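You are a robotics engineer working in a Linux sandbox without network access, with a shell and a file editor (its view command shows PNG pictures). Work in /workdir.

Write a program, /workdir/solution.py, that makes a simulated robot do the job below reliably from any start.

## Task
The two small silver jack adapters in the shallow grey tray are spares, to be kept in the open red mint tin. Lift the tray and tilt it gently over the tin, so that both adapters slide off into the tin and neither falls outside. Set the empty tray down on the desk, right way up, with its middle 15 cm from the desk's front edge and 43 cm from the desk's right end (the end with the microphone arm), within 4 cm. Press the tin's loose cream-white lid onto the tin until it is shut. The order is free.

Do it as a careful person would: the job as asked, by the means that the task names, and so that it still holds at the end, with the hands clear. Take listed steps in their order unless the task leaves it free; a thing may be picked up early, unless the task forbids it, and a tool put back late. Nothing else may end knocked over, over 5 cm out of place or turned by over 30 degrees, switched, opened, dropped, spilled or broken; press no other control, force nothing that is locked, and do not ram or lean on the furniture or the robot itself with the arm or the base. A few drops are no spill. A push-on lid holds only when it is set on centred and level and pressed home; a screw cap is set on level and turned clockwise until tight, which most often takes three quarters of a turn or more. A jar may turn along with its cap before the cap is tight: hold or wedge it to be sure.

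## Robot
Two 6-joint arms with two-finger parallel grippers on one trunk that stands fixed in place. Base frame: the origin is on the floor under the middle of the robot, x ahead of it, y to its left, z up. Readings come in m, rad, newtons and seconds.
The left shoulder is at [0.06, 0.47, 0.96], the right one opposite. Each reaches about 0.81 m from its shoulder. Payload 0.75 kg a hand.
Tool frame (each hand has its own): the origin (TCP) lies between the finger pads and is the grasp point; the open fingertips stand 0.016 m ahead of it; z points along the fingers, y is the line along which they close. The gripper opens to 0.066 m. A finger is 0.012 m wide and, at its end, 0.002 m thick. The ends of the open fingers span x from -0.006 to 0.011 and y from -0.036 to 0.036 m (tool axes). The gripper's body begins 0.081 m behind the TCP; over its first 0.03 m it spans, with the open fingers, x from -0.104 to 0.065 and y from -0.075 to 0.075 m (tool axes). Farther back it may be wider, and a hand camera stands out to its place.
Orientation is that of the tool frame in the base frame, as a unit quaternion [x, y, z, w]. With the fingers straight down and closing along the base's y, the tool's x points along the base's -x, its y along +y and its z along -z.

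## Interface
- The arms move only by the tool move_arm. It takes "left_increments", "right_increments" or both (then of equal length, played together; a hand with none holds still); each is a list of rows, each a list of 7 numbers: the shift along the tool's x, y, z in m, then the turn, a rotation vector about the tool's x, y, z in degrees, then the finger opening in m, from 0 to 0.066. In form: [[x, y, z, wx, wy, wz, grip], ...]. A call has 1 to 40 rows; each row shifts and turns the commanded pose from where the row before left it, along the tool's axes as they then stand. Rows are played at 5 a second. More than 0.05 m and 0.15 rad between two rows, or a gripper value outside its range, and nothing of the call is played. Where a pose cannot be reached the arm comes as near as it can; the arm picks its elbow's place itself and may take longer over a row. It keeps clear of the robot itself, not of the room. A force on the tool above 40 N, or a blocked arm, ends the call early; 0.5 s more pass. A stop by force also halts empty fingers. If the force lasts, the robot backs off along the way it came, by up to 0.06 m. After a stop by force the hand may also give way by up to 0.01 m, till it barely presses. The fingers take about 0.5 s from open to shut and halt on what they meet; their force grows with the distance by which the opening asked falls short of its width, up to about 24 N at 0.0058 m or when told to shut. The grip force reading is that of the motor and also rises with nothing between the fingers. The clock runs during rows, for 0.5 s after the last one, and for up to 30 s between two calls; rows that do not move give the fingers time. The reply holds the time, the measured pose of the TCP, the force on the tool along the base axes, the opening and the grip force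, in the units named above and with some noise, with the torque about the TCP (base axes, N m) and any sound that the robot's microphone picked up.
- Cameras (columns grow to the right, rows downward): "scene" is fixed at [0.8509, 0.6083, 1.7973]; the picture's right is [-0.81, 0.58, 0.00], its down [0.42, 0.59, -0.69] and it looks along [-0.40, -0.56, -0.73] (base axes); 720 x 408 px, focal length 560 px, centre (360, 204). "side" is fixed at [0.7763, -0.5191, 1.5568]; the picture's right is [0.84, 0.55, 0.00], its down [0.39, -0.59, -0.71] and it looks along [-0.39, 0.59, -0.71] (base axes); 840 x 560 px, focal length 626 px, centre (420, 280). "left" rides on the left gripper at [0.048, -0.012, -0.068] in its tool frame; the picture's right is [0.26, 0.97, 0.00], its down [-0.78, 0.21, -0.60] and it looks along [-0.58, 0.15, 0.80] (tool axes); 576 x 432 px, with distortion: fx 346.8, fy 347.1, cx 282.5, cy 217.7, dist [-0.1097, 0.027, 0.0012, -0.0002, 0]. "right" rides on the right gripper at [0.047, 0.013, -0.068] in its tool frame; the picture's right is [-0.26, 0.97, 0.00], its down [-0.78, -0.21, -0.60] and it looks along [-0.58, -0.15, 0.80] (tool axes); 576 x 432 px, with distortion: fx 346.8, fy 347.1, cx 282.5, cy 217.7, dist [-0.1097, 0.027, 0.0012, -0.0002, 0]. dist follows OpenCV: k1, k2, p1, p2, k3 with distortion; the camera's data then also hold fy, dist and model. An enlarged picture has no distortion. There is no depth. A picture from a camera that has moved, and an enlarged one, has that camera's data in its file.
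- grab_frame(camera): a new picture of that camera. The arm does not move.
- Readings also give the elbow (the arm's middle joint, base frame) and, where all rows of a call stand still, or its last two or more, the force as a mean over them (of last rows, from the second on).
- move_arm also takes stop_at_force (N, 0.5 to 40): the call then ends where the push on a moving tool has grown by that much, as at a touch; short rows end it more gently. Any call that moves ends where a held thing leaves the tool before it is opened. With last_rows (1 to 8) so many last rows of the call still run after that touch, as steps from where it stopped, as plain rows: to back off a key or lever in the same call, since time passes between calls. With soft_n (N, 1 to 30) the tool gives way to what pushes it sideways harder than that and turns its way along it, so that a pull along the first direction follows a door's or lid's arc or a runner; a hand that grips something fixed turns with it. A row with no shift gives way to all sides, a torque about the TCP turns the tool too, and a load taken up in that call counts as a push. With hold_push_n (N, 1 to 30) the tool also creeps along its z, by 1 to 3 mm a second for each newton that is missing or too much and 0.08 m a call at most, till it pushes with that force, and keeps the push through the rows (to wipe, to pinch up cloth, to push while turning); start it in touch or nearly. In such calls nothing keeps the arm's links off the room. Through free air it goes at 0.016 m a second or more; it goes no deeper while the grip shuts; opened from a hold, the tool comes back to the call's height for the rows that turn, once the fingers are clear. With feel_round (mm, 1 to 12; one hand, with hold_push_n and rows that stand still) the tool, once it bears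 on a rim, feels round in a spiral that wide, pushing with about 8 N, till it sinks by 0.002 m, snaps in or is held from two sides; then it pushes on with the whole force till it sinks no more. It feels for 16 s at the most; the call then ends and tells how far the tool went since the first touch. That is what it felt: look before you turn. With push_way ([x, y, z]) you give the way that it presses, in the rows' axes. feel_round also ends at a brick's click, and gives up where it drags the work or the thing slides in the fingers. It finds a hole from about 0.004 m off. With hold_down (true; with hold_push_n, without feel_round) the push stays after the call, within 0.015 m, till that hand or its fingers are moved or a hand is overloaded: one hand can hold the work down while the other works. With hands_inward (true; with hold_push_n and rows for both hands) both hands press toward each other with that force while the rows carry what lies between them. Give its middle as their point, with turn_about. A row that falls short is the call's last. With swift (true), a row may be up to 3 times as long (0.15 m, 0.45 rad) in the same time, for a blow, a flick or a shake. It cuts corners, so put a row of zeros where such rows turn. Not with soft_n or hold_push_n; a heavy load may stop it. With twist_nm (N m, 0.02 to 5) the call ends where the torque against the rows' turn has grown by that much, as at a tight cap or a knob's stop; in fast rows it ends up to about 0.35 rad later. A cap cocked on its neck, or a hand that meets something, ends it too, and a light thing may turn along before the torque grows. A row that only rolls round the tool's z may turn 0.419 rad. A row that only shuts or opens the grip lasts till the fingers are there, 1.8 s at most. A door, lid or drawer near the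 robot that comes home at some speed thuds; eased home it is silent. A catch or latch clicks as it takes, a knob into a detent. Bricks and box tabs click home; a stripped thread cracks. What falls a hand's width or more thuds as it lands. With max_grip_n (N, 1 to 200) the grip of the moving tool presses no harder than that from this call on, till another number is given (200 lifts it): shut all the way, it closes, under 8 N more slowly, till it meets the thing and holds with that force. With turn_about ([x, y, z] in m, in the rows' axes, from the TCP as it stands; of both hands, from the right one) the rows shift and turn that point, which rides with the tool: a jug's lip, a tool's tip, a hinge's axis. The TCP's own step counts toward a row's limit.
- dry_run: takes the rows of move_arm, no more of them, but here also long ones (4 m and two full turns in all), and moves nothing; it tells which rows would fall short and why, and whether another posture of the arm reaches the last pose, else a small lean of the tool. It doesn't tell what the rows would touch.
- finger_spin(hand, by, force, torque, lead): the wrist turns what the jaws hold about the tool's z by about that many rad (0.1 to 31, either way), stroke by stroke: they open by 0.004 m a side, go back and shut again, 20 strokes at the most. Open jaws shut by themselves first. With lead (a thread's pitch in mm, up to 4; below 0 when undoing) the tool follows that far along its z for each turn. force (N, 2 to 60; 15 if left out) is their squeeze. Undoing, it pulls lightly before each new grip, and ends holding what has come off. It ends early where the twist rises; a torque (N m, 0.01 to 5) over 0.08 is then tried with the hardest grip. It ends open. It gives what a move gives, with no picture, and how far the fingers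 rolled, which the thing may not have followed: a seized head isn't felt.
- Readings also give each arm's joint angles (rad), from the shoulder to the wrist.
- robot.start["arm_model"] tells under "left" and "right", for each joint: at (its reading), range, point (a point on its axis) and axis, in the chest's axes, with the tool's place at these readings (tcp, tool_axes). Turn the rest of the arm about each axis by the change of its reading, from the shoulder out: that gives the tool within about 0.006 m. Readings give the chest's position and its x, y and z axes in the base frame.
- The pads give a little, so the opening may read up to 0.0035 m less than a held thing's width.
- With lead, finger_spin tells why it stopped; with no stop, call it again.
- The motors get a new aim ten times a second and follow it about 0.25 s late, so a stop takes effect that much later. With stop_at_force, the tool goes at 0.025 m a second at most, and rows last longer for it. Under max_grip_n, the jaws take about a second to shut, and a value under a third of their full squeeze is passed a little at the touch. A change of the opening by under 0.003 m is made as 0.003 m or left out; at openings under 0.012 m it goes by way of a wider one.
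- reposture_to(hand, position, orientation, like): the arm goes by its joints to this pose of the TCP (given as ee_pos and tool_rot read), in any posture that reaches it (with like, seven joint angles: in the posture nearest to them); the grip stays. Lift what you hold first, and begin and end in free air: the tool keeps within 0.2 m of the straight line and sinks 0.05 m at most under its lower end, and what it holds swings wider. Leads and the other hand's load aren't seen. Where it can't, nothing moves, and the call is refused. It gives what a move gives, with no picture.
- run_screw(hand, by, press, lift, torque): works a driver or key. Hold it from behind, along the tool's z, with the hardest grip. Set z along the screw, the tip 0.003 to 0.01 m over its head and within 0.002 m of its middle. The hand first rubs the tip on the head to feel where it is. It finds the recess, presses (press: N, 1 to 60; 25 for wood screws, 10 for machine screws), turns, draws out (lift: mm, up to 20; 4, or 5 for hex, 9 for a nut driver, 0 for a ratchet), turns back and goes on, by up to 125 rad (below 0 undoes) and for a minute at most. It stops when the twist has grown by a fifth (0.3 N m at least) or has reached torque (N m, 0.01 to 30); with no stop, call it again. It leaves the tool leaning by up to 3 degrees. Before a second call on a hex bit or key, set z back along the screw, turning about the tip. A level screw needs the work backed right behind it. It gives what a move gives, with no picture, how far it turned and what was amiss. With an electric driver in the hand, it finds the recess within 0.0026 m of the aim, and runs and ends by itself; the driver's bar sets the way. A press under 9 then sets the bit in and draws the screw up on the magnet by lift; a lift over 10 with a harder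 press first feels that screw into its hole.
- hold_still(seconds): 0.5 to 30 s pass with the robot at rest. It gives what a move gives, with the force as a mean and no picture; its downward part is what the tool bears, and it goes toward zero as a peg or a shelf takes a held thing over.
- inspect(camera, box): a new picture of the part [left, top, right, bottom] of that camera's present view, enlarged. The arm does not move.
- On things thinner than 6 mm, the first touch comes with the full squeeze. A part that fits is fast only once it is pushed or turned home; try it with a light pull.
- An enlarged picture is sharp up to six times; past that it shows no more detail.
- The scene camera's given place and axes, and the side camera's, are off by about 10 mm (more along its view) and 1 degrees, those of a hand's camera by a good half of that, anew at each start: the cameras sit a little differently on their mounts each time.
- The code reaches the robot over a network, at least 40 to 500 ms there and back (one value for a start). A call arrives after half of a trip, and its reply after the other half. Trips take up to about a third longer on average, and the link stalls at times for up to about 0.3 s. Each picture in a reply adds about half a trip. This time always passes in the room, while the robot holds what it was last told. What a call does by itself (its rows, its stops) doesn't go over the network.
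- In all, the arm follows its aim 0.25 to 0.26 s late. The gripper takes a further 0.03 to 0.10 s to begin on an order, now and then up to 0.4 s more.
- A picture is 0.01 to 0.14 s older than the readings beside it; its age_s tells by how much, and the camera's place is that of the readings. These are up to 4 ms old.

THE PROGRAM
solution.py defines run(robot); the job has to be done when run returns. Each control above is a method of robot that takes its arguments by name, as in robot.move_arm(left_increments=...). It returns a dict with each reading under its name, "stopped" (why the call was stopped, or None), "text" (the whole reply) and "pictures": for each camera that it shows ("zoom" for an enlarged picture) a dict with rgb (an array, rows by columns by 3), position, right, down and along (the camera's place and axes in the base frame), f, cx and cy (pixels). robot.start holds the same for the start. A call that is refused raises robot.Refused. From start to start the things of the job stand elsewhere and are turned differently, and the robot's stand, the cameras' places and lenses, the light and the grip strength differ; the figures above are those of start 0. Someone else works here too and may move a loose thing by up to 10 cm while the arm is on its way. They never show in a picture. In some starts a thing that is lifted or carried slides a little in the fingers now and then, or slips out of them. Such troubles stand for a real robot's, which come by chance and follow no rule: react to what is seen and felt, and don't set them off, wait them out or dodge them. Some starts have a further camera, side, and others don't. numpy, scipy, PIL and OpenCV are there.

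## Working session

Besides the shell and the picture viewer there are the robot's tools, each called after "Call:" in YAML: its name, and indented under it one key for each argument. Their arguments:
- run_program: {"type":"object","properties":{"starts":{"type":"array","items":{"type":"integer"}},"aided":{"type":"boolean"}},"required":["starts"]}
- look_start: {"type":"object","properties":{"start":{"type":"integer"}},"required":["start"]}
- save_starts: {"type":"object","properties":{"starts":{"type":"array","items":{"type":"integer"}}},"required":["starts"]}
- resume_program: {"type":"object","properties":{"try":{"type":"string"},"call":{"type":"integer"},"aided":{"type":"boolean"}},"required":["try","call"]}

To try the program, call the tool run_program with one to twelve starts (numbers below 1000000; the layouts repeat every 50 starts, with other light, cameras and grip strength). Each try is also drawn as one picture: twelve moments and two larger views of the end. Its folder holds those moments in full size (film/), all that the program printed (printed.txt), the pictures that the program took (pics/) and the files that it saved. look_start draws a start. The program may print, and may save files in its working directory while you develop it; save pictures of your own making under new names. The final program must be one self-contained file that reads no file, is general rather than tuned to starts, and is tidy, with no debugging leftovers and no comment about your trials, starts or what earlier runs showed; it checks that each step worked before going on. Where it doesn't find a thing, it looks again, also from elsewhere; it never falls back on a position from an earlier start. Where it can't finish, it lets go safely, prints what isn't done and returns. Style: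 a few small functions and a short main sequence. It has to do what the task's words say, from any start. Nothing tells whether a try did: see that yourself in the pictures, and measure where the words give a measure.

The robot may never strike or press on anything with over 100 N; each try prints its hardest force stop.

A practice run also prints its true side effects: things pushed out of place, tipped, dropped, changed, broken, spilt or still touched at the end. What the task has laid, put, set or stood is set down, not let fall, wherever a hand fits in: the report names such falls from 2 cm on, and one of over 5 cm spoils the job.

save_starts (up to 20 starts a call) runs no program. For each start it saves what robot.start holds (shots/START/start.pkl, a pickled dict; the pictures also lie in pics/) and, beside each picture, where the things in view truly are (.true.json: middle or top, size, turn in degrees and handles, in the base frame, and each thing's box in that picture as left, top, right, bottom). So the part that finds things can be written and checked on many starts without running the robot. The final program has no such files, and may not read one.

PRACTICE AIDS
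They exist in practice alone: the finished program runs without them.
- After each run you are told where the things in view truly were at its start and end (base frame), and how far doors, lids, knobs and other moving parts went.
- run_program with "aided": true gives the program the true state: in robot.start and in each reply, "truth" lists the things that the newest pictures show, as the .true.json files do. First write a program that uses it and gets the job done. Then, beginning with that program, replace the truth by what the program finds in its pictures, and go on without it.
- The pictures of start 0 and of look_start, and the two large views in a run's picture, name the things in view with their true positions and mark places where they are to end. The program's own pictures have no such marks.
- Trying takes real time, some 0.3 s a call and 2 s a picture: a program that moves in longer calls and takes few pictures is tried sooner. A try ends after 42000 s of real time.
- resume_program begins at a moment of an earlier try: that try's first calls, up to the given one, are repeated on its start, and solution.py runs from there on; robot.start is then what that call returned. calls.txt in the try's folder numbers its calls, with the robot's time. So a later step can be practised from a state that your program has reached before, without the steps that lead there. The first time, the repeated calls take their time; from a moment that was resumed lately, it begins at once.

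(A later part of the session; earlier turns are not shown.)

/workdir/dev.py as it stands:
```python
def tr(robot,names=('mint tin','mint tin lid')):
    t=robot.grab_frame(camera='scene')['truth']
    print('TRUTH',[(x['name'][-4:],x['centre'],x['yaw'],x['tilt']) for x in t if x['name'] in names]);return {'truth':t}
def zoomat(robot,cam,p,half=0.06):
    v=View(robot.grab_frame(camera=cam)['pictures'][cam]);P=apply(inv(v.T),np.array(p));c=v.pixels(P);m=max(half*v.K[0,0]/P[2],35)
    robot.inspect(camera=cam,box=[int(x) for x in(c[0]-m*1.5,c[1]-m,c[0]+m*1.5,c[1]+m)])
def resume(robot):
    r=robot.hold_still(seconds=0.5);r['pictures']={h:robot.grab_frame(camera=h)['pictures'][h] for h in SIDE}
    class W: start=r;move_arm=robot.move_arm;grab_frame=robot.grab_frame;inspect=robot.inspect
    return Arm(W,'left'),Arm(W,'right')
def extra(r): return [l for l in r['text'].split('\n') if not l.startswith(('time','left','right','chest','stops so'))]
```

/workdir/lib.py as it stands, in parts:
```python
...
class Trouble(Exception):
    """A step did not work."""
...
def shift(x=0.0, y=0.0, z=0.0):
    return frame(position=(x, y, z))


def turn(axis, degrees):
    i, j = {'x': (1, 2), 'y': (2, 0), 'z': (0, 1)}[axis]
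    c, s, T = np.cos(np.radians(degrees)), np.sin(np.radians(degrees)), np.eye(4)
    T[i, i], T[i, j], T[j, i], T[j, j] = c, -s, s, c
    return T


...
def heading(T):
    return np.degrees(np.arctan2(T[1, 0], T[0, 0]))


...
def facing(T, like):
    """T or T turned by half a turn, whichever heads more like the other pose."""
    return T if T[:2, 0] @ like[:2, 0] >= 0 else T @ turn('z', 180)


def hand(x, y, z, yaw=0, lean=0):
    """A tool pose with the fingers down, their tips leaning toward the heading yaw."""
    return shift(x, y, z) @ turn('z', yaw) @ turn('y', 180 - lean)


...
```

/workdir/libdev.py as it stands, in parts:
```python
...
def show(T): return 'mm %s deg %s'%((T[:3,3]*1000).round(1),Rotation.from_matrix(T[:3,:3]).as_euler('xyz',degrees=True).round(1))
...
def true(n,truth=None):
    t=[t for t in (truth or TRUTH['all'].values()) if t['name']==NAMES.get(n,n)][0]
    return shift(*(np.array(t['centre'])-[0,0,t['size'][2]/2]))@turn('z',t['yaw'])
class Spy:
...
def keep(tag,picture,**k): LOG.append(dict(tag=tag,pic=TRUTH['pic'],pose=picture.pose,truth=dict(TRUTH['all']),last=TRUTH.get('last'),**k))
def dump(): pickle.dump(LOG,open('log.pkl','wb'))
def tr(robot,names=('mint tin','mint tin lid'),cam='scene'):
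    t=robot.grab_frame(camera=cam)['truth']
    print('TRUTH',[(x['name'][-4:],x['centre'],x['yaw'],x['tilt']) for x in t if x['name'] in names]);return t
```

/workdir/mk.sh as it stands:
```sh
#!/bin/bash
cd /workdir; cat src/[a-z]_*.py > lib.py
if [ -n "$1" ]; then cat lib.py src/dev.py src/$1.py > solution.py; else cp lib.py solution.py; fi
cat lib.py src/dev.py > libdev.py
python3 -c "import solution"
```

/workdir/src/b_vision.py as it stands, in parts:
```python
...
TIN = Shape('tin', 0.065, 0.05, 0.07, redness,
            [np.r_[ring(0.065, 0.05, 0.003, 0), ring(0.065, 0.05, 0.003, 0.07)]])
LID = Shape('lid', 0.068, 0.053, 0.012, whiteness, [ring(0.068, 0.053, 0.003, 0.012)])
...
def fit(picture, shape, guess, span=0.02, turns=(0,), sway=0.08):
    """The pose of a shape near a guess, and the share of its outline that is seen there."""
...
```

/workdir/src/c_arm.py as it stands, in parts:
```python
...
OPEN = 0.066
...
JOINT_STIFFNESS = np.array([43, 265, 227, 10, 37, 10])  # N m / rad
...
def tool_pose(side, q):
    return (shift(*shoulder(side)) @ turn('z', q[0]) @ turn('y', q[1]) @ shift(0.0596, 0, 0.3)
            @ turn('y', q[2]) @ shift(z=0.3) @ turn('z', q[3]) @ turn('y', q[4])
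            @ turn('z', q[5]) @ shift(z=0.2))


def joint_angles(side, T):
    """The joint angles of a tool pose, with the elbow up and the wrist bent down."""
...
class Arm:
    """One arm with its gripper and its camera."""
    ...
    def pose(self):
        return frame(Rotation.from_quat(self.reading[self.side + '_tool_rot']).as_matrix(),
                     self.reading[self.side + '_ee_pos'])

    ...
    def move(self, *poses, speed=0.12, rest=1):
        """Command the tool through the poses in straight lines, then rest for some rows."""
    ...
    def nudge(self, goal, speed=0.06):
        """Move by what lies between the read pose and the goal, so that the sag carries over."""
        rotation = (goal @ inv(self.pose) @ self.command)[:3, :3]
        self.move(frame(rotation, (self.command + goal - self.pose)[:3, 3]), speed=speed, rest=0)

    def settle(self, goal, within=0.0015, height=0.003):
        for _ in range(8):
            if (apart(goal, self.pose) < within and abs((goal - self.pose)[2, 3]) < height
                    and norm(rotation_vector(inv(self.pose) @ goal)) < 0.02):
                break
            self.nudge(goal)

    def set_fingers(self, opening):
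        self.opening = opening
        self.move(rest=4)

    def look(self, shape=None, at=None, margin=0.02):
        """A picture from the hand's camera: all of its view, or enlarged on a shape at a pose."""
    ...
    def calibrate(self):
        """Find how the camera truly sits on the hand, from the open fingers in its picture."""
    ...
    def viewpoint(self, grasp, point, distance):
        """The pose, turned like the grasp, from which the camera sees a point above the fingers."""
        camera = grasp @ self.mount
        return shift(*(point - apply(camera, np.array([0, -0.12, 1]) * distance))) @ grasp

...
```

```bash
cd /workdir; python3 - <<'E'
s=open('src/c_arm.py').read()
s=s.replace('''    def set_fingers''','''    def touch_down(self, goal):
        """Come down on a goal whose height is roughly known, until the tool rests lightly."""
        self.settle(shift(z=0.02) @ goal, height=0.006)
        sunk = []
        while self.pose[2, 3] > goal[2, 3] - 0.03 and len(sunk) < 16:
            height = self.pose[2, 3]
            self.nudge(shift(z=height - 0.005 - goal[2, 3]) @ goal)
            sunk.append(height - self.pose[2, 3])
            if max(sunk) > 0.003 and sum(sunk[-2:]) < 0.003 and height < goal[2, 3] + 0.015:
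                return
        raise Trouble(f'the {self.side} hand felt nothing to rest on')

    def press(self, force):
        """Push straight down, by commanding what the soft joints give way under that force."""
        start, q = self.command, joint_angles(self.side, self.pose)
        drops = [(tool_pose(self.side, q) - tool_pose(self.side, q + e))[2, 3] for e in np.eye(6)]
        give = np.degrees(force * np.degrees(drops) / JOINT_STIFFNESS)
        self.move(tool_pose(self.side, joint_angles(self.side, start) + give), speed=0.03, rest=4)
        felt = self.reading[self.side + '_contact_force']
        self.move(start, speed=0.06, rest=0)
        return felt

    def set_fingers''')
open('src/c_arm.py','w').write(s)
E
cat > src/exp7.py <<'E'
def pinch(x,y,z,yaw,lean): return hand(x,y,z,yaw,lean)@shift(z=-0.012)
def run(robot):
    robot=Spy(robot);L=Arm(robot,'left');R=Arm(robot,'right')
    R.move(hand(0.22,-0.28,0.97,40,15))
    tin,lid=facing(true('tin'),turn('z',-90)),true('lid')
    G=pinch(-0.02,0,0.011,0,10)
    L.move(hand(0.26,0.2,1.02,-50,10),L.viewpoint(lid@G,lid[:3,3],0.18));print(L.calibrate())
    T,q=fit(L.look(LID,lid,.03),LID,lid,.025);print(q,show(T))
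    L.move(shift(z=.035)@T@G);L.touch_down(T@G);print('down',show(inv(T@G)@L.pose),L.reading['left_contact_force']);L.set_fingers(0);print(L.width)
    L.settle(shift(z=.1)@T@G);S,q=fit(L.look(LID,L.pose@inv(G),.01),LID,L.pose@inv(G),.01);print('held',q,show(inv(S)@L.pose@inv(G)));G=inv(S)@L.pose
    for off in((0.0,0.007),(0.0,0.005),(0.0,0.004),(0.0,0.003),(0,0.002),(0,0)):
        tr(robot);tin=facing(true('tin'),turn('z',-90))
        goal=tin@shift(off[0],off[1],0.07)
        if off[1]==0.007: L.move(shift(z=.03)@goal@G)
        for k in range(3):
            L.settle(shift(z=0.015)@goal@G if k==0 else P,.0007,.004)
            p=L.look();Tt,q=fit(p,TIN,tin if k==0 else Tt,.025 if k==0 else .008);keep('tin under lid',p,T=Tt,shape='tin',seen=q)
            t={x['name']:x for x in robot.grab_frame(camera='scene')['truth']};a,b=true('tin',t.values()),true('lid',t.values());rel=inv(facing(a,tin))@facing(b,tin)
            print(' seen %.2f'%q,show(inv(Tt)@L.pose@inv(G)),'true',show(rel))
            P=shift(*(tin[:3,:3]@(np.array([*off,0.085])-rel[:3,3])))@L.pose;P=shift(*P[:3,3])@turn('z',-heading(rel))@shift(*-P[:3,3])@P
        P=shift(z=-.015)@P;L.touch_down(P);tr(robot);P=L.pose;L.set_fingers(OPEN);L.settle(shift(z=.04)@P);L.set_fingers(0)
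        top=P@inv(G)@hand(0,0,0.012+0.022,0,10)@shift(.003);L.touch_down(top);f0=L.reading['left_contact_force'];p0=L.pose
        print('press',f0,L.press(28),show(inv(p0)@L.pose));tr(robot)
        L.settle(shift(z=.025)@top);L.set_fingers(OPEN);L.settle(shift(z=.04)@P);L.settle(P);L.set_fingers(0);L.settle(shift(z=.02)@P);print('OFF',off);tr(robot)
        if true('tin')[2,3]>0.806: break
    L.touch_down(P);L.set_fingers(OPEN)
    dump()
E
./mk.sh exp7
```

```text
(no output)
```

Call:
run_program:
  starts: [39]
  aided: true

```text
start 39: the program crashed; ended at 58 s after 60 calls; force stops 1, the hardest at 40 N; side effects: none; picture: runs/012_start39/film.png
truly, at the start (base frame, m): badge blank tray middle [0.4, -0.13, 0.807], turned -90.0 degrees; mint tin middle [0.392, 0.032, 0.835], turned 87.0 degrees; jack adapter middle [0.4, -0.146, 0.809], turned -90.0 degrees; jack adapter middle [0.409, -0.121, 0.809], turned -90.0 degrees; studio desk top [0.42, 0.04, 0.8], turned -90.0 degrees; microphone boom middle [0.422, -0.286, 1.223], turned to 45.0 degrees (shut -5.0, open 45.0); mint tin lid middle [0.4, 0.15, 0.806], turned -90.0 degrees; gate pedal footswitch middle [0.566, -0.142, 0.847], slid to -0.0 (shut 0.0, open 0.004); headphones middle [0.421, 0.394, 0.842], turned -70.0 degrees; preamp power switch middle [0.632, -0.24, 0.911], turned to 38.0 degrees (shut 0.0, open 38.0); chorus pedal footswitch middle [0.596, -0.067, 0.847], slid to -0.0 (shut 0.0, open 0.004); pick box lid middle [0.62, 0.015, 0.849], turned -78.0 degrees
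truly, at the end (base frame, m): badge blank tray middle [0.4, -0.13, 0.807], turned -90.0 degrees; mint tin middle [0.386, 0.034, 0.835], turned 94.0 degrees; jack adapter middle [0.4, -0.146, 0.809], turned -90.0 degrees; jack adapter middle [0.409, -0.121, 0.809], turned -90.0 degrees; studio desk top [0.42, 0.04, 0.8], turned -90.0 degrees; mint tin lid middle [0.394, 0.033, 0.876], turned -87.0 degrees; chorus pedal footswitch middle [0.596, -0.067, 0.847], slid to -0.0 (shut 0.0, open 0.004); pick box lid middle [0.62, 0.015, 0.849], turned -78.0 degrees; pick box middle [0.62, 0.015, 0.823], turned -78.0 degrees; gate pedal footswitch middle [0.566, -0.142, 0.847], slid to -0.0 (shut 0.0, open 0.004); right control key middle [0.267, 0.054, 0.678], slid to -0.0 (shut 0.0, open 0.002); left arrow key middle [0.267, -0.002, 0.678], slid to -0.0 (shut 0.0, open 0.002); chorus pedal middle [0.63, -0.065, 0.82], turned -86.0 degrees; down arrow key middle [0.267, -0.022, 0.678], slid to -0.0 (shut 0.0, open 0.002); right alt key middle [0.267, 0.084, 0.678], slid to -0.0 (shut 0.0, open 0.002); computer keyboard middle [0.309, 0.12, 0.667], turned -90.0 degrees
truly, parts that move: microphone boom turns from -5 (shut) to 45 (open) degrees: 45 at the start, 45 to 45 on the way, 45 at the end; gate pedal footswitch slides from 0 (shut) to 4 (open) mm: -0 at the start, -0 to -0 on the way, -0 at the end; preamp power switch turns from 0 (shut) to 38 (open) degrees: 38 at the start, 38 to 38 on the way, 38 at the end; chorus pedal footswitch slides from 0 (shut) to 4 (open) mm: -0 at the start, -0 to -0 on the way, -0 at the end; microphone arm turns from -20 (shut) to 80 (open) degrees: -20 at the start, -20 to -20 on the way, -20 at the end; preamp phantom switch turns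 from 0 (shut) to 38 (open) degrees: -0 at the start, -0 to -0 on the way, -0 at the end; preamp pad switch turns from 0 (shut) to 38 (open) degrees: -0 at the start, -0 to -0 on the way, -0 at the end; preamp gain knob turns from 0 (shut) to 270 (open) degrees: 0 at the start, 0 to 0 on the way, 0 at the end
0.9981330815117808
0.9800697654369761 mm [397.7 149.3 793.3] deg [ -0.5  -0.8 -91.5]
down mm [ 0.2  0.5 -1.7] deg [-0.1 -0.1 -0. ] [-9.5, 9.5, 20.9]
0.0519
held 0.6436418256734747 mm [-2.8  0.2  0.8] deg [-0.2 -1.1 -0.9]
TRUTH [(' tin', [0.392, 0.032, 0.835], 87.0, 0), (' lid', [0.399, 0.15, 0.905], -89.0, 1)]
 seen 0.47 mm [-2.3  6.9 89.5] deg [ 0.4 -1.3  1.9] true mm [-3.4  6.8 89. ] deg [0. 0. 2.]
 seen 0.47 mm [ 1.1  6.5 85. ] deg [ 0.3 -0.9 -0. ] true mm [ 0.7  6.  85. ] deg [0. 0. 0.]
 seen 0.49 mm [ 1.1  7.3 85. ] deg [ 0.2 -0.7 -0.1] true mm [ 0.6  7.  85. ] deg [0. 0. 0.]
TRUTH [(' tin', [0.393, 0.031, 0.835], 87.0, 0), (' lid', [0.4, 0.03, 0.876], -94.0, 0)]
Traceback (most recent call last):
  File "solution.py", line 500, in run
    print('press',f0,L.press(28),show(inv(p0)@L.pose));tr(robot)
                     ~~~~~~~^^^^
  File "solution.py", line 400, in press
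    self.move(tool_pose(self.side, joint_angles(self.side, start) + give), speed=0.03, rest=4)
    ~~~~~~~~~^^^^^^^^^^^^^^^^^^^^^^^^^^^^^^^^^^^^^^^^^^^^^^^^^^^^^^^^^^^^^^^^^^^^^^^^^^^^^^^^^
  File "solution.py", line 369, in move
    raise Trouble(f'the {self.side} arm stopped: {self.reading["stopped"]}')
<run_path>.Trouble: the left arm stopped: stopped in row 7 (left hand): the force on the tool passed its limit at 40 N (the readings are from after the stop); the commanded pose is now the measured one
```

```bash
cd /workdir; ls; ls runs; cat mk.sh; wc -l src/*; cat src/a_geometry.py
```

```text
cal.pkl
core.py
dev.py
exp1.py
exp2.py
exp3.py
exp4.py
kin.py
kin0.py
lay.py
lib.py
libdev.py
mk.sh
pics
poursim.py
runs
scan.py
sheet.py
shots
show.py
showlog.py
solution.py
src
start0
t1.py
t10.py
t2.py
t3.py
t4.py
t5.py
t6.py
t7.py
t8.py
t9.py
tab.py
v
vis.py
003_start0
004_start13
004_start18
004_start5
005_start1
005_start5
006_start39
007_start39
008_start39
009_start39
010_start0
010_start12
010_start2
010_start20
010_start29
010_start7
011_start0
011_start20
011_start33
011_start9
012_start39
#!/bin/bash
cd /workdir; cat src/[a-z]_*.py > lib.py
if [ -n "$1" ]; then cat lib.py src/dev.py src/$1.py > solution.py; else cp lib.py solution.py; fi
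cat lib.py src/dev.py > libdev.py
python3 -c "import solution"
   85 src/a_geometry.py
  215 src/b_vision.py
  148 src/c_arm.py
   29 src/dev.py
   13 src/exp5.py
   10 src/exp6.py
   27 src/exp7.py
  527 total
"""Pour two jack adapters from a tray into a tin, set the tray down and shut the tin.

Poses are 4 x 4 matrices in the base frame, lengths are in metres and angles in degrees.
A thing's frame lies in the middle of its underside, with x along its length.
"""
from collections import namedtuple
from itertools import product

import cv2
import numpy as np
from numpy.linalg import inv, norm
from scipy.ndimage import gaussian_filter1d
from scipy.spatial.transform import Rotation


class Trouble(Exception):
    """A step did not work."""


# ---------------------------------------------------------------- poses

def frame(rotation=np.eye(3), position=(0, 0, 0)):
    T = np.eye(4)
    T[:3, :3], T[:3, 3] = rotation, position
    return T


def shift(x=0.0, y=0.0, z=0.0):
    return frame(position=(x, y, z))


def turn(axis, degrees):
    i, j = {'x': (1, 2), 'y': (2, 0), 'z': (0, 1)}[axis]
    c, s, T = np.cos(np.radians(degrees)), np.sin(np.radians(degrees)), np.eye(4)
    T[i, i], T[i, j], T[j, i], T[j, j] = c, -s, s, c
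    return T


def twist(vector):
    """The pose of a shift and a rotation vector (rad), given as six numbers."""
    return frame(Rotation.from_rotvec(vector[3:]).as_matrix(), vector[:3])


def apply(T, points):
    return np.asarray(points) @ T[:3, :3].T + T[:3, 3]


def rotation_vector(T):
    return Rotation.from_matrix(T[:3, :3]).as_rotvec()


def heading(T):
    return np.degrees(np.arctan2(T[1, 0], T[0, 0]))


def tilt(T):
    return np.degrees(np.arccos(min(T[2, 2], 1)))


def level(T):
    return shift(*T[:3, 3]) @ turn('z', heading(T))


def apart(A, B):
    return norm((A - B)[:2, 3])


def facing(T, like):
    """T or T turned by half a turn, whichever heads more like the other pose."""
    return T if T[:2, 0] @ like[:2, 0] >= 0 else T @ turn('z', 180)


def hand(x, y, z, yaw=0, lean=0):
    """A tool pose with the fingers down, their tips leaning toward the heading yaw."""
    return shift(x, y, z) @ turn('z', yaw) @ turn('y', 180 - lean)


def between(A, B, stride):
    """Poses from A (left out) to B, at most a stride apart; a radian counts as 0.22 m."""
    way, swing = (B - A)[:3, 3], rotation_vector(inv(A) @ B)
    count = int(max(norm(way), 0.22 * norm(swing)) / stride) + 1
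    return [shift(*way * t) @ A @ twist(np.r_[0, 0, 0, swing * t])
            for t in np.arange(1, count + 1) / count]
```

```bash
cd /workdir; cat src/b_vision.py
```

```text
# ---------------------------------------------------------------- seeing

def redness(r, g, b):
    return (r - 1.6 * g + 0.6 * np.minimum(b, g)) / (r + 25)


def greyness(r, g, b):
    return (np.minimum(r, b) + 1) / (np.maximum(r, b) + 15)


def whiteness(r, g, b):
    return b / 255


def woodiness(r, g, b):
    return (r - b) / 255


def darkness(r, g, b):
    return -np.log(r + 40)


def ring(length, width, radius, z):
    """The corner points of a level rectangle with rounded corners."""
    angles = np.radians([a + 90 * k for k in range(4) for a in (0, 30, 60, 90)])
    corners = np.repeat([[1, 1], [-1, 1], [-1, -1], [1, -1]], 4, 0)
    middles = corners * [length / 2 - radius, width / 2 - radius]
    return np.c_[middles + radius * np.c_[np.cos(angles), np.sin(angles)], np.full(16, z)]


# A shape stands out by a colour measure along the silhouette of one of its hulls. The tray has
# four, since its long and its short outer walls may each be lit or dark.
Shape = namedtuple('Shape', 'name length width height colour hulls')
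TIN = Shape('tin', 0.065, 0.05, 0.07, redness,
            [np.r_[ring(0.065, 0.05, 0.003, 0), ring(0.065, 0.05, 0.003, 0.07)]])
LID = Shape('lid', 0.068, 0.053, 0.012, whiteness, [ring(0.068, 0.053, 0.003, 0.012)])
TRAY = Shape('tray', 0.15, 0.1, 0.014, greyness,
             [np.r_[ring(0.15, 0.1, 0.005, 0.014), ring(length, width, 0.005, 0)]
              for length, width in product((0.15, 0.1), (0.1, 0.05))])
TILTED_TRAY = TRAY._replace(hulls=TRAY.hulls[:1])
TRAY_WALL, TRAY_FLOOR = 0.0025, 0.0035


class Picture:
    """A camera's picture with its lens and its pose."""

    def __init__(self, data):
        self.rgb = cv2.GaussianBlur(data['rgb'].astype(np.float32), (0, 0), 0.7)
        axes = np.array([data['right'], data['down'], data['along']]).T
        self.pose = frame(Rotation.from_matrix(axes).as_matrix(), data['position'])
        self.focal = np.array([data['f'], data.get('fy', data['f'])])
        self.centre = np.array([data['cx'], data['cy']]) - 0.5
        self.distortion = data.get('dist', np.zeros(5))

    def colour(self, measure):
        return measure(*cv2.split(self.rgb)).astype(np.float32)

    def project(self, points):
        x, y, z = np.moveaxis(apply(inv(self.pose), points), -1, 0)
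        x, y = np.clip([x, y] / np.maximum(z, 1e-6), -1.5, 1.5)
        k1, k2, p1, p2, _ = self.distortion
        r = x * x + y * y
        gain = 1 + k1 * r + k2 * r * r + 2 * (p1 * y + p2 * x)
        return np.stack([x * gain + p2 * r, y * gain + p1 * r], -1) * self.focal + self.centre

    def scale(self, T):
        """Pixels per metre at a pose."""
        return self.focal[0] / max((inv(self.pose) @ T)[2, 3], 0.05)


def sample(image, pixels):
    """The image's values at a grid of pixels; NaN outside the image."""
    return cv2.remap(image, pixels.astype(np.float32), None, cv2.INTER_LINEAR,
                     borderValue=(np.nan,) * 3)


def overhead(picture, measure, plane, xs, ys):
    """A colour measure as seen from above on a plane, with a row for each x."""
    grid = np.stack([*np.meshgrid(xs, ys, indexing='ij'), np.zeros((len(xs), len(ys)))], -1)
    return sample(picture.colour(measure), picture.project(apply(plane, grid)))


def silhouette(picture, hull, T):
    """The edges that bound a hull in the picture, as pairs of points in its own frame."""
    pixels = picture.project(apply(T, hull)).astype(np.float32)
    order = cv2.convexHull(pixels, returnPoints=False).ravel()
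    return list(zip(hull[order], hull[np.roll(order, -1)]))


def tray_edges(picture, T):
    """Where the tray's bright rim and its foot may stand out."""
    foot, outer, inner = (silhouette(picture, hull, T) for hull in (
        TRAY.hulls[0], ring(0.15, 0.1, 0.005, 0.014), ring(0.145, 0.095, 0.003, 0.014)))
    return [(a, b) for a, b in foot if a[2] + b[2] == 0] + outer + [(b, a) for a, b in inner]


def trace(picture, edges, T, spacing):
    """Points along the edges and the outward normal of each in the picture."""
    points, ways = [], []
    for a, b in edges:
        count = round(norm(b - a) / spacing)
        points += [a + (b - a) * (k + 0.5) / count for k in range(count)]
        ways += [b - a] * count
    points, ways = np.array(points), np.array(ways)
    way = picture.project(apply(T, points + 0.01 * ways)) - picture.project(apply(T, points))
    return points, way[:, ::-1] * [1, -1] / (norm(way, axis=1, keepdims=True) + 1e-9)


def search(picture, image, edges, T, span, spacing):
    """For several depths: the best contrast across the edges within the span, and its pose."""
    steps = np.linspace(-span, span, 17)
    points, normals = trace(picture, edges, T, spacing)
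    normals = normals * max(0.1 * span * picture.scale(T), 2)
    for depth in np.linspace(-1.2 * span, 1.2 * span, 7):
        shifts = np.array(list(product(steps, steps, [depth]))) @ picture.pose[:3, :3].T
        pixels = picture.project(apply(T, points) + shifts[:, None])
        contrast = sample(image, pixels - normals) - sample(image, pixels + normals)
        scores = np.clip(np.nan_to_num(contrast), -0.2, 0.2).mean(1)
        yield scores.max(), shift(*shifts[scores.argmax()]) @ T


def nearest_edges(image, pixels, normals, reach):
    """Where the image falls most steeply along each normal, and how far to trust that."""
    steps = np.arange(-reach - 3, reach + 3.1, 0.5)
    profiles = sample(image, pixels[:, None] + steps[:, None] * normals[:, None])
    slopes = np.nan_to_num(-2 * gaussian_filter1d(profiles, 1.5, order=1, mode='nearest'))
    k = 6 + np.argmax(slopes[:, 6:-6] * (1 - 0.4 * (steps[6:-6] / reach) ** 2), 1)
    a, b, c = (slopes[np.arange(len(k)), k + i] for i in (-1, 0, 1))
    offsets = steps[k] + np.clip(0.25 * (a - c) / np.minimum(a - 2 * b + c, -1e-9), -0.5, 0.5)
    return pixels + offsets[:, None] * normals, (b > 0.015) * np.clip(b / 0.05, 0, 1)


def refine(picture, image, edges_at, T, spacing, leeway, reaches=(12, 8, 5, 3, 3)):
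    """Fit a pose to the image's edges. Returns it and the share of edge points that agree."""
    prior, x = np.diag(np.array(leeway) ** -2.0), np.zeros(6)
    for reach in reaches:
        points, normals = trace(picture, edges_at(T @ twist(x)), T @ twist(x), spacing)
        pixels = picture.project(apply(T @ twist(x), points))
        found, trust = nearest_edges(image, pixels, normals, reach)

        def misfit(x):
            return ((picture.project(apply(T @ twist(x), points)) - found) * normals).sum(1)

        for _ in range(4):
            r = misfit(x)
            J = np.array([(misfit(x + 1e-5 * e) - r) / 1e-5 for e in np.eye(6)])
            weighted = J * trust / (1 + (4 * r / reach) ** 2) ** 2 / (reach / 2) ** 2
            x = x - np.linalg.solve(weighted @ J.T + prior, weighted @ r + prior @ x)
    return T @ twist(x), np.mean(trust / (1 + (misfit(x) / 1.5) ** 4))


def fit(picture, shape, guess, span=0.02, turns=(0,), sway=0.08):
    """The pose of a shape near a guess, and the share of its outline that is seen there."""
    image, spacing = picture.colour(shape.colour), shape.length / 12
    leeway, fits = (0.03, 0.03, 0.03, sway, sway, sway), []
    for hull in shape.hulls:
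        starts = [start for T in (guess @ turn('z', angle) for angle in turns)
                  for start in search(picture, image, silhouette(picture, hull, T), T, span, spacing)]
        fits += [refine(picture, image, lambda T: silhouette(picture, hull, T), T, spacing / 4, leeway)
                 for _, T in sorted(starts, key=lambda start: -start[0])[:3]]
    if shape is TRAY:
        image = picture.colour(whiteness)
        fits = [refine(picture, image, lambda T: tray_edges(picture, T), T, spacing / 4, leeway, (5, 3, 3))
                for T, _ in fits]
    return max(fits, key=lambda result: result[1])


def spot(picture, shape, near, radius):
    """The likeliest pose of a shape that lies in the plane of near, within a radius of it."""
    cell, steps = 0.003, np.arange(-radius - 0.1, radius + 0.1, 0.003)
    plane = shift(*near[:3, 3]) @ shift(z=shape.height * (0.5 if shape is TIN else 1))
    image = overhead(picture, shape.colour, plane, steps, steps)
    unseen = np.isnan(image) | (np.hypot(steps[:, None], steps) > radius)
    image = np.nan_to_num(image, nan=np.nanmedian(np.r_[image.ravel(), 0]))
    grid, best = np.mgrid[-36:37, -36:37] * cell, (-np.inf, near)
    for angle in range(0, 180, 10):
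        x, y = np.tensordot(turn('z', -angle)[:2, :2], grid, 1)
        u, v = np.abs(x) - shape.length / 2, np.abs(y) - shape.width / 2
        inside, rim = np.maximum(u, v) < 0, np.maximum(u, v) < 0.015
        masks = [inside] + [rim & ~inside & side & half for side, half in
                            ((u > v, x > 0), (u > v, x < 0), (v > u, y > 0), (v > u, y < 0))]
        middle, *sides = (cv2.filter2D(image, -1, mask / mask.sum()) for mask in masks)
        score = np.where(unseen, -np.inf, 2 * middle - np.mean(sides, 0) - np.max(sides, 0))
        i, j = np.unravel_index(score.argmax(), score.shape)
        if score[i, j] > best[0]:
            best = score[i, j], shift(*near[:3, 3]) @ shift(steps[i], steps[j]) @ turn('z', angle)
    return facing(best[1], near)


def desk_corner(picture, tray):
    """The desk's front right corner, x pointing away, seen in the plane that the tray lies on."""
    plane = tray @ turn('z', -heading(tray))
    xs, ys = np.arange(-0.35, 0.3, 0.002), np.arange(-0.75, 0.1, 0.002)
    views = {angle: overhead(picture, lambda r, g, b: g, plane @ turn('z', angle), xs, ys)
             for angle in np.arange(-9, 9.1, 0.5)}
    wood = overhead(picture, woodiness, plane, xs, ys)
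    front = end = (-np.inf, 0, 0)
    for angle, view in views.items():
        rise = np.nan_to_num((view[4:] - view[:-4]) * (wood[4:] > 0.2))[:, ys > -0.35].mean(1)
        front = max(front, *zip(rise, [angle] * len(rise), xs[2:-2]))
    band = (xs > front[2] + 0.07) & (xs < front[2] + 0.3)
    for angle in np.clip(front[1] + np.arange(-2, 2.1, 0.5), -9, 9):
        rise = np.nan_to_num(views[angle][:, 6:] - views[angle][:, :-6])[band].mean(0) * (ys[3:-3] < -0.2)
        end = max(end, *zip(rise, [angle] * len(rise), ys[3:-3]))
    return plane @ turn('z', front[1]) @ shift(front[2], end[2]), front, end


def finger_edges(opening):
    """The edges of both fingers' ends that a hand's camera sees, in the tool frame."""
    corners = np.array([[10.7, 9.3, -1.1], [6.2, 1.9, 18.9], [6.2, -0.1, 18.9],
                        [-3.4, -0.1, 18.9], [-10.8, 1.9, -1.1]]) / 1000 + [0, opening / 2, 0]
    edges = [(corners[i + 1], corners[i]) for i in (0, 2, 3)]
    return edges + [(b * [1, -1, 1], a * [1, -1, 1]) for a, b in edges]
```

```bash
cd /workdir; cat src/c_arm.py; echo ------; cat src/dev.py; echo ------; cat src/exp7.py; echo -----; cat show.py; echo ----; cat lay.py
```

```text
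# ---------------------------------------------------------------- moving

OPEN = 0.066
SIGN = {'left': -1, 'right': 1}
JOINT_STIFFNESS = np.array([43, 265, 227, 10, 37, 10])  # N m / rad


def shoulder(side):
    return np.array([0.06, -0.47 * SIGN[side], 0.96])


def tool_pose(side, q):
    return (shift(*shoulder(side)) @ turn('z', q[0]) @ turn('y', q[1]) @ shift(0.0596, 0, 0.3)
            @ turn('y', q[2]) @ shift(z=0.3) @ turn('z', q[3]) @ turn('y', q[4])
            @ turn('z', q[5]) @ shift(z=0.2))


def joint_angles(side, T):
    """The joint angles of a tool pose, with the elbow up and the wrist bent down."""
    wrist = apply(T, (0, 0, -0.2)) - shoulder(side)
    upper, offset = np.hypot(0.0596, 0.3), np.arctan2(0.0596, 0.3)
    bend = np.arccos(np.clip((wrist @ wrist - upper ** 2 - 0.09) / (0.6 * upper), -1, 1))
    lift = (np.arctan2(norm(wrist[:2]), wrist[2]) - offset
            - np.arctan2(0.3 * np.sin(bend), upper + 0.3 * np.cos(bend)))
    arm = np.degrees([np.arctan2(wrist[1], wrist[0]), lift, bend + offset])
    M = (turn('z', arm[0]) @ turn('y', arm[1] + arm[2])).T @ T
    return np.r_[arm, np.degrees([np.arctan2(M[1, 2], M[0, 2]), np.arccos(np.clip(M[2, 2], -1, 1)),
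                                  np.arctan2(M[2, 1], -M[2, 0])])]


def reachable(side, *poses):
    """Whether the arm follows the straight way through the poses well within its range."""
    way = [poses[0]] + [T for A, B in zip(poses, poses[1:]) for T in between(A, B, 0.04)]
    q = np.array([joint_angles(side, T) for T in way])
    return (np.all((q > [-160, -95, 37, -160, 14, -160]) & (q < [160, 66, 170, 160, 120, 160]))
            and np.all(np.abs(np.diff(q, axis=0)) < 60))


class Arm:
    """One arm with its gripper and its camera."""

    def __init__(self, robot, side):
        self.robot, self.side, self.reading = robot, side, robot.start
        self.command, self.opening = self.pose, OPEN
        self.lens = Picture(robot.start['pictures'][side])
        self.mount = self.given_mount = inv(self.pose) @ self.lens.pose

    @property
    def pose(self):
        return frame(Rotation.from_quat(self.reading[self.side + '_tool_rot']).as_matrix(),
                     self.reading[self.side + '_ee_pos'])

    @property
    def width(self):
        return self.reading[self.side + '_width']

    def move(self, *poses, speed=0.12, rest=1):
        """Command the tool through the poses in straight lines, then rest for some rows."""
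        rows = []
        for goal in poses:
            for T in between(self.command, goal, speed / 5):
                step, self.command = inv(self.command) @ T, T
                rows.append([*step[:3, 3], *np.degrees(rotation_vector(step)), self.opening])
        rows = np.array(rows + [[0] * 6 + [self.opening]] * rest).tolist()
        for k in range(0, len(rows), 40):
            self.reading = self.robot.move_arm(**{self.side + '_increments': rows[k:k + 40]})
            if self.reading['stopped']:
                self.command = self.pose
                raise Trouble(f'the {self.side} arm stopped: {self.reading["stopped"]}')

    def nudge(self, goal, speed=0.06):
        """Move by what lies between the read pose and the goal, so that the sag carries over."""
        rotation = (goal @ inv(self.pose) @ self.command)[:3, :3]
        self.move(frame(rotation, (self.command + goal - self.pose)[:3, 3]), speed=speed, rest=0)

    def settle(self, goal, within=0.0015, height=0.003):
        for _ in range(8):
            if (apart(goal, self.pose) < within and abs((goal - self.pose)[2, 3]) < height
                    and norm(rotation_vector(inv(self.pose) @ goal)) < 0.02):
                break
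            self.nudge(goal)

    def touch_down(self, goal):
        """Come down on a goal whose height is roughly known, until the tool rests lightly."""
        self.settle(shift(z=0.02) @ goal, height=0.006)
        sunk = []
        while self.pose[2, 3] > goal[2, 3] - 0.03 and len(sunk) < 16:
            height = self.pose[2, 3]
            self.nudge(shift(z=height - 0.005 - goal[2, 3]) @ goal)
            sunk.append(height - self.pose[2, 3])
            if max(sunk) > 0.003 and sum(sunk[-2:]) < 0.003 and height < goal[2, 3] + 0.015:
                return
        raise Trouble(f'the {self.side} hand felt nothing to rest on')

    def press(self, force):
        """Push straight down, by commanding what the soft joints give way under that force."""
        start, q = self.command, joint_angles(self.side, self.pose)
        drops = [(tool_pose(self.side, q) - tool_pose(self.side, q + e))[2, 3] for e in np.eye(6)]
        give = np.degrees(force * np.degrees(drops) / JOINT_STIFFNESS)
        self.move(tool_pose(self.side, joint_angles(self.side, start) + give), speed=0.03, rest=4)
        felt = self.reading[self.side + '_contact_force']
        self.move(start, speed=0.06, rest=0)
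        return felt

    def set_fingers(self, opening):
        self.opening = opening
        self.move(rest=4)

    def look(self, shape=None, at=None, margin=0.02):
        """A picture from the hand's camera: all of its view, or enlarged on a shape at a pose."""
        if shape is None:
            data = self.robot.grab_frame(camera=self.side)['pictures'][self.side]
        else:
            self.lens.pose = self.pose @ self.mount
            pixels, size = self.lens.project(apply(at, shape.hulls[0])), self.lens.rgb.shape[1::-1]
            half = (np.ptp(pixels, axis=0) / 2 + margin * self.lens.scale(at)) / size
            half = np.multiply(size, np.clip(half.max(), 0.09, 0.5))
            middle = np.clip((pixels.min(0) + pixels.max(0)) / 2, half, size - half)
            box = [int(x) for x in (*(middle - half), *(middle + half))]
            data = self.robot.inspect(camera=self.side, box=box)['pictures']['zoom']
        picture = Picture(data)
        picture.pose = picture.pose @ inv(self.given_mount) @ self.mount
        return picture

    def calibrate(self):
        """Find how the camera truly sits on the hand, from the open fingers in its picture."""
        picture, edges = self.look(), finger_edges(self.width)
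        image = picture.colour(darkness)
        _, tool = max(search(picture, image, edges, self.pose, 0.014, 0.002), key=lambda s: s[0])
        tool, seen = refine(picture, image, lambda T: edges, tool, 0.001,
                            (0.005, 0.005, 0.008, 0.006, 0.006, 0.008))
        if seen > 0.7:
            self.mount = inv(tool) @ picture.pose
        return seen

    def viewpoint(self, grasp, point, distance):
        """The pose, turned like the grasp, from which the camera sees a point above the fingers."""
        camera = grasp @ self.mount
        return shift(*(point - apply(camera, np.array([0, -0.12, 1]) * distance))) @ grasp

    def aimed(self, eye, target):
        """The pose that puts the camera at eye, with the target in the middle of its picture."""
        x, y, z = np.subtract(target, eye)
        camera = (shift(*eye) @ turn('z', np.degrees(np.arctan2(y, x)))
                  @ turn('y', np.degrees(np.arctan2(np.hypot(x, y), z))) @ turn('z', 90))
        return camera @ inv(self.mount)


------


# ---- dev
import pickle
np.set_printoptions(precision=4,suppress=True,linewidth=200)
LOG=[];TRUTH={}
def show(T): return 'mm %s deg %s'%((T[:3,3]*1000).round(1),Rotation.from_matrix(T[:3,:3]).as_euler('xyz',degrees=True).round(1))
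NAMES={'tin':'mint tin','lid':'mint tin lid','tray':'badge blank tray'}
def true(n,truth=None):
    t=[t for t in (truth or TRUTH['all'].values()) if t['name']==NAMES.get(n,n)][0]
    return shift(*(np.array(t['centre'])-[0,0,t['size'][2]/2]))@turn('z',t['yaw'])
class Spy:
    def __init__(s,robot):
        s.robot=robot;s.start=robot.start;s.Refused=robot.Refused;TRUTH['all']={};s.note(robot.start);s.n=0
    def note(s,r):
        for t in r.get('truth') or []: TRUTH['all'][t['name']]=t
        if r.get('truth'): TRUTH['last']=r['truth']
        for k,p in (r.get('pictures') or {}).items(): TRUTH['pic']=p
        TRUTH['time']=r.get('time_s')
    def __getattr__(s,k):
        f=getattr(s.robot,k)
        def g(**a):
            r=f(**a);s.note(r);s.n+=1;TRUTH['call']=s.n;return r
        return g
def keep(tag,picture,**k): LOG.append(dict(tag=tag,pic=TRUTH['pic'],pose=picture.pose,truth=dict(TRUTH['all']),last=TRUTH.get('last'),**k))
def dump(): pickle.dump(LOG,open('log.pkl','wb'))
def tr(robot,names=('mint tin','mint tin lid'),cam='scene'):
    t=robot.grab_frame(camera=cam)['truth']
    print('TRUTH',[(x['name'][-4:],x['centre'],x['yaw'],x['tilt']) for x in t if x['name'] in names]);return t
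------
def pinch(x,y,z,yaw,lean): return hand(x,y,z,yaw,lean)@shift(z=-0.012)
def run(robot):
    robot=Spy(robot);L=Arm(robot,'left');R=Arm(robot,'right')
    R.move(hand(0.22,-0.28,0.97,40,15))
    tin,lid=facing(true('tin'),turn('z',-90)),true('lid')
    G=pinch(-0.02,0,0.011,0,10)
    L.move(hand(0.26,0.2,1.02,-50,10),L.viewpoint(lid@G,lid[:3,3],0.18));print(L.calibrate())
    T,q=fit(L.look(LID,lid,.03),LID,lid,.025);print(q,show(T))
    L.move(shift(z=.035)@T@G);L.touch_down(T@G);print('down',show(inv(T@G)@L.pose),L.reading['left_contact_force']);L.set_fingers(0);print(L.width)
    L.settle(shift(z=.1)@T@G);S,q=fit(L.look(LID,L.pose@inv(G),.01),LID,L.pose@inv(G),.01);print('held',q,show(inv(S)@L.pose@inv(G)));G=inv(S)@L.pose
    for off in((0.0,0.007),(0.0,0.005),(0.0,0.004),(0.0,0.003),(0,0.002),(0,0)):
        tr(robot);tin=facing(true('tin'),turn('z',-90))
        goal=tin@shift(off[0],off[1],0.07)
        if off[1]==0.007: L.move(shift(z=.03)@goal@G)
        for k in range(3):
            L.settle(shift(z=0.015)@goal@G if k==0 else P,.0007,.004)
            p=L.look();Tt,q=fit(p,TIN,tin if k==0 else Tt,.025 if k==0 else .008);keep('tin under lid',p,T=Tt,shape='tin',seen=q)
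            t={x['name']:x for x in robot.grab_frame(camera='scene')['truth']};a,b=true('tin',t.values()),true('lid',t.values());rel=inv(facing(a,tin))@facing(b,tin)
            print(' seen %.2f'%q,show(inv(Tt)@L.pose@inv(G)),'true',show(rel))
            P=shift(*(tin[:3,:3]@(np.array([*off,0.085])-rel[:3,3])))@L.pose;P=shift(*P[:3,3])@turn('z',-heading(rel))@shift(*-P[:3,3])@P
        P=shift(z=-.015)@P;L.touch_down(P);tr(robot);P=L.pose;L.set_fingers(OPEN);L.settle(shift(z=.04)@P);L.set_fingers(0)
        top=P@inv(G)@hand(0,0,0.012+0.022,0,10)@shift(.003);L.touch_down(top);f0=L.reading['left_contact_force'];p0=L.pose
        print('press',f0,L.press(28),show(inv(p0)@L.pose));tr(robot)
        L.settle(shift(z=.025)@top);L.set_fingers(OPEN);L.settle(shift(z=.04)@P);L.settle(P);L.set_fingers(0);L.settle(shift(z=.02)@P);print('OFF',off);tr(robot)
        if true('tin')[2,3]>0.806: break
    L.touch_down(P);L.set_fingers(OPEN)
    dump()
-----
from libdev import *
from sheet import sheet
import glob,sys
def logs(pat): return [(d.split('/')[-1],pickle.load(open(d+'/log.pkl','rb'))) for d in sorted(glob.glob('runs/'+pat)) if glob.glob(d+'/log.pkl')]
def pic(e): p=Picture(e['pic']);p.pose=e['pose'];return p
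def bgr(e): return np.ascontiguousarray(e['pic']['rgb'][:,:,::-1])
def overlay(im,p,shape,T,col=(255,0,0)):
    X,N=trace(p,tray_edges(p,T) if shape is TRAY else silhouette(p,shape.hulls[0],T),T,shape.length/30)
    for u in p.project(apply(T,X)): cv2.circle(im,tuple(np.round(u*8).astype(int).tolist()),8,col,-1,cv2.LINE_AA,3)
    return im
SH={s.name:s for s in(TIN,LID,TRAY)};SH['tilted']=TILTED_TRAY
if __name__=='__main__':
    ims,lab=[],[]
    for n,L in logs(sys.argv[1]):
        for i,e in enumerate(L):
            if any(t in e['tag'] for t in sys.argv[2].split(',')):
                im=bgr(e)
                if 'T' in e: overlay(im,pic(e),SH[e['shape']],e['T'])
                ims.append(im);lab.append(f"{n[4:]} {i} {e['tag']} {e.get('seen',0):.2f}")
    k=int(sys.argv[5]) if len(sys.argv)>5 else 0
    sheet(ims[k:k+24],'v/a.png',int(sys.argv[3]),float(sys.argv[4]),lab[k:k+24]);print(len(ims))
----
import json,glob,os,pickle
import numpy as np
def layout(s):
    T={}
    for f in glob.glob(f'shots/{s}/pics/*.true.json'):
        for t in json.load(open(f))['things']: T.setdefault(t['name'],t)
    return T
STARTS=[s for s in range(50) if os.path.exists(f'shots/{s}/start.pkl')]
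if __name__=='__main__':
  for s in STARTS:
    T=layout(s);d=pickle.load(open(f'shots/{s}/start.pkl','rb'))
    t=T['mint tin'];print(s,T['studio desk']['top'][:2],'tin',t['centre'][:2],round(t['yaw']),'tray',T['badge blank tray']['centre'][:2],round(T['badge blank tray']['yaw']),'side' if 'side' in d['pictures'] else '-',np.round(d['left_ee_pos'],2),np.round(d['right_ee_pos'],2))
```

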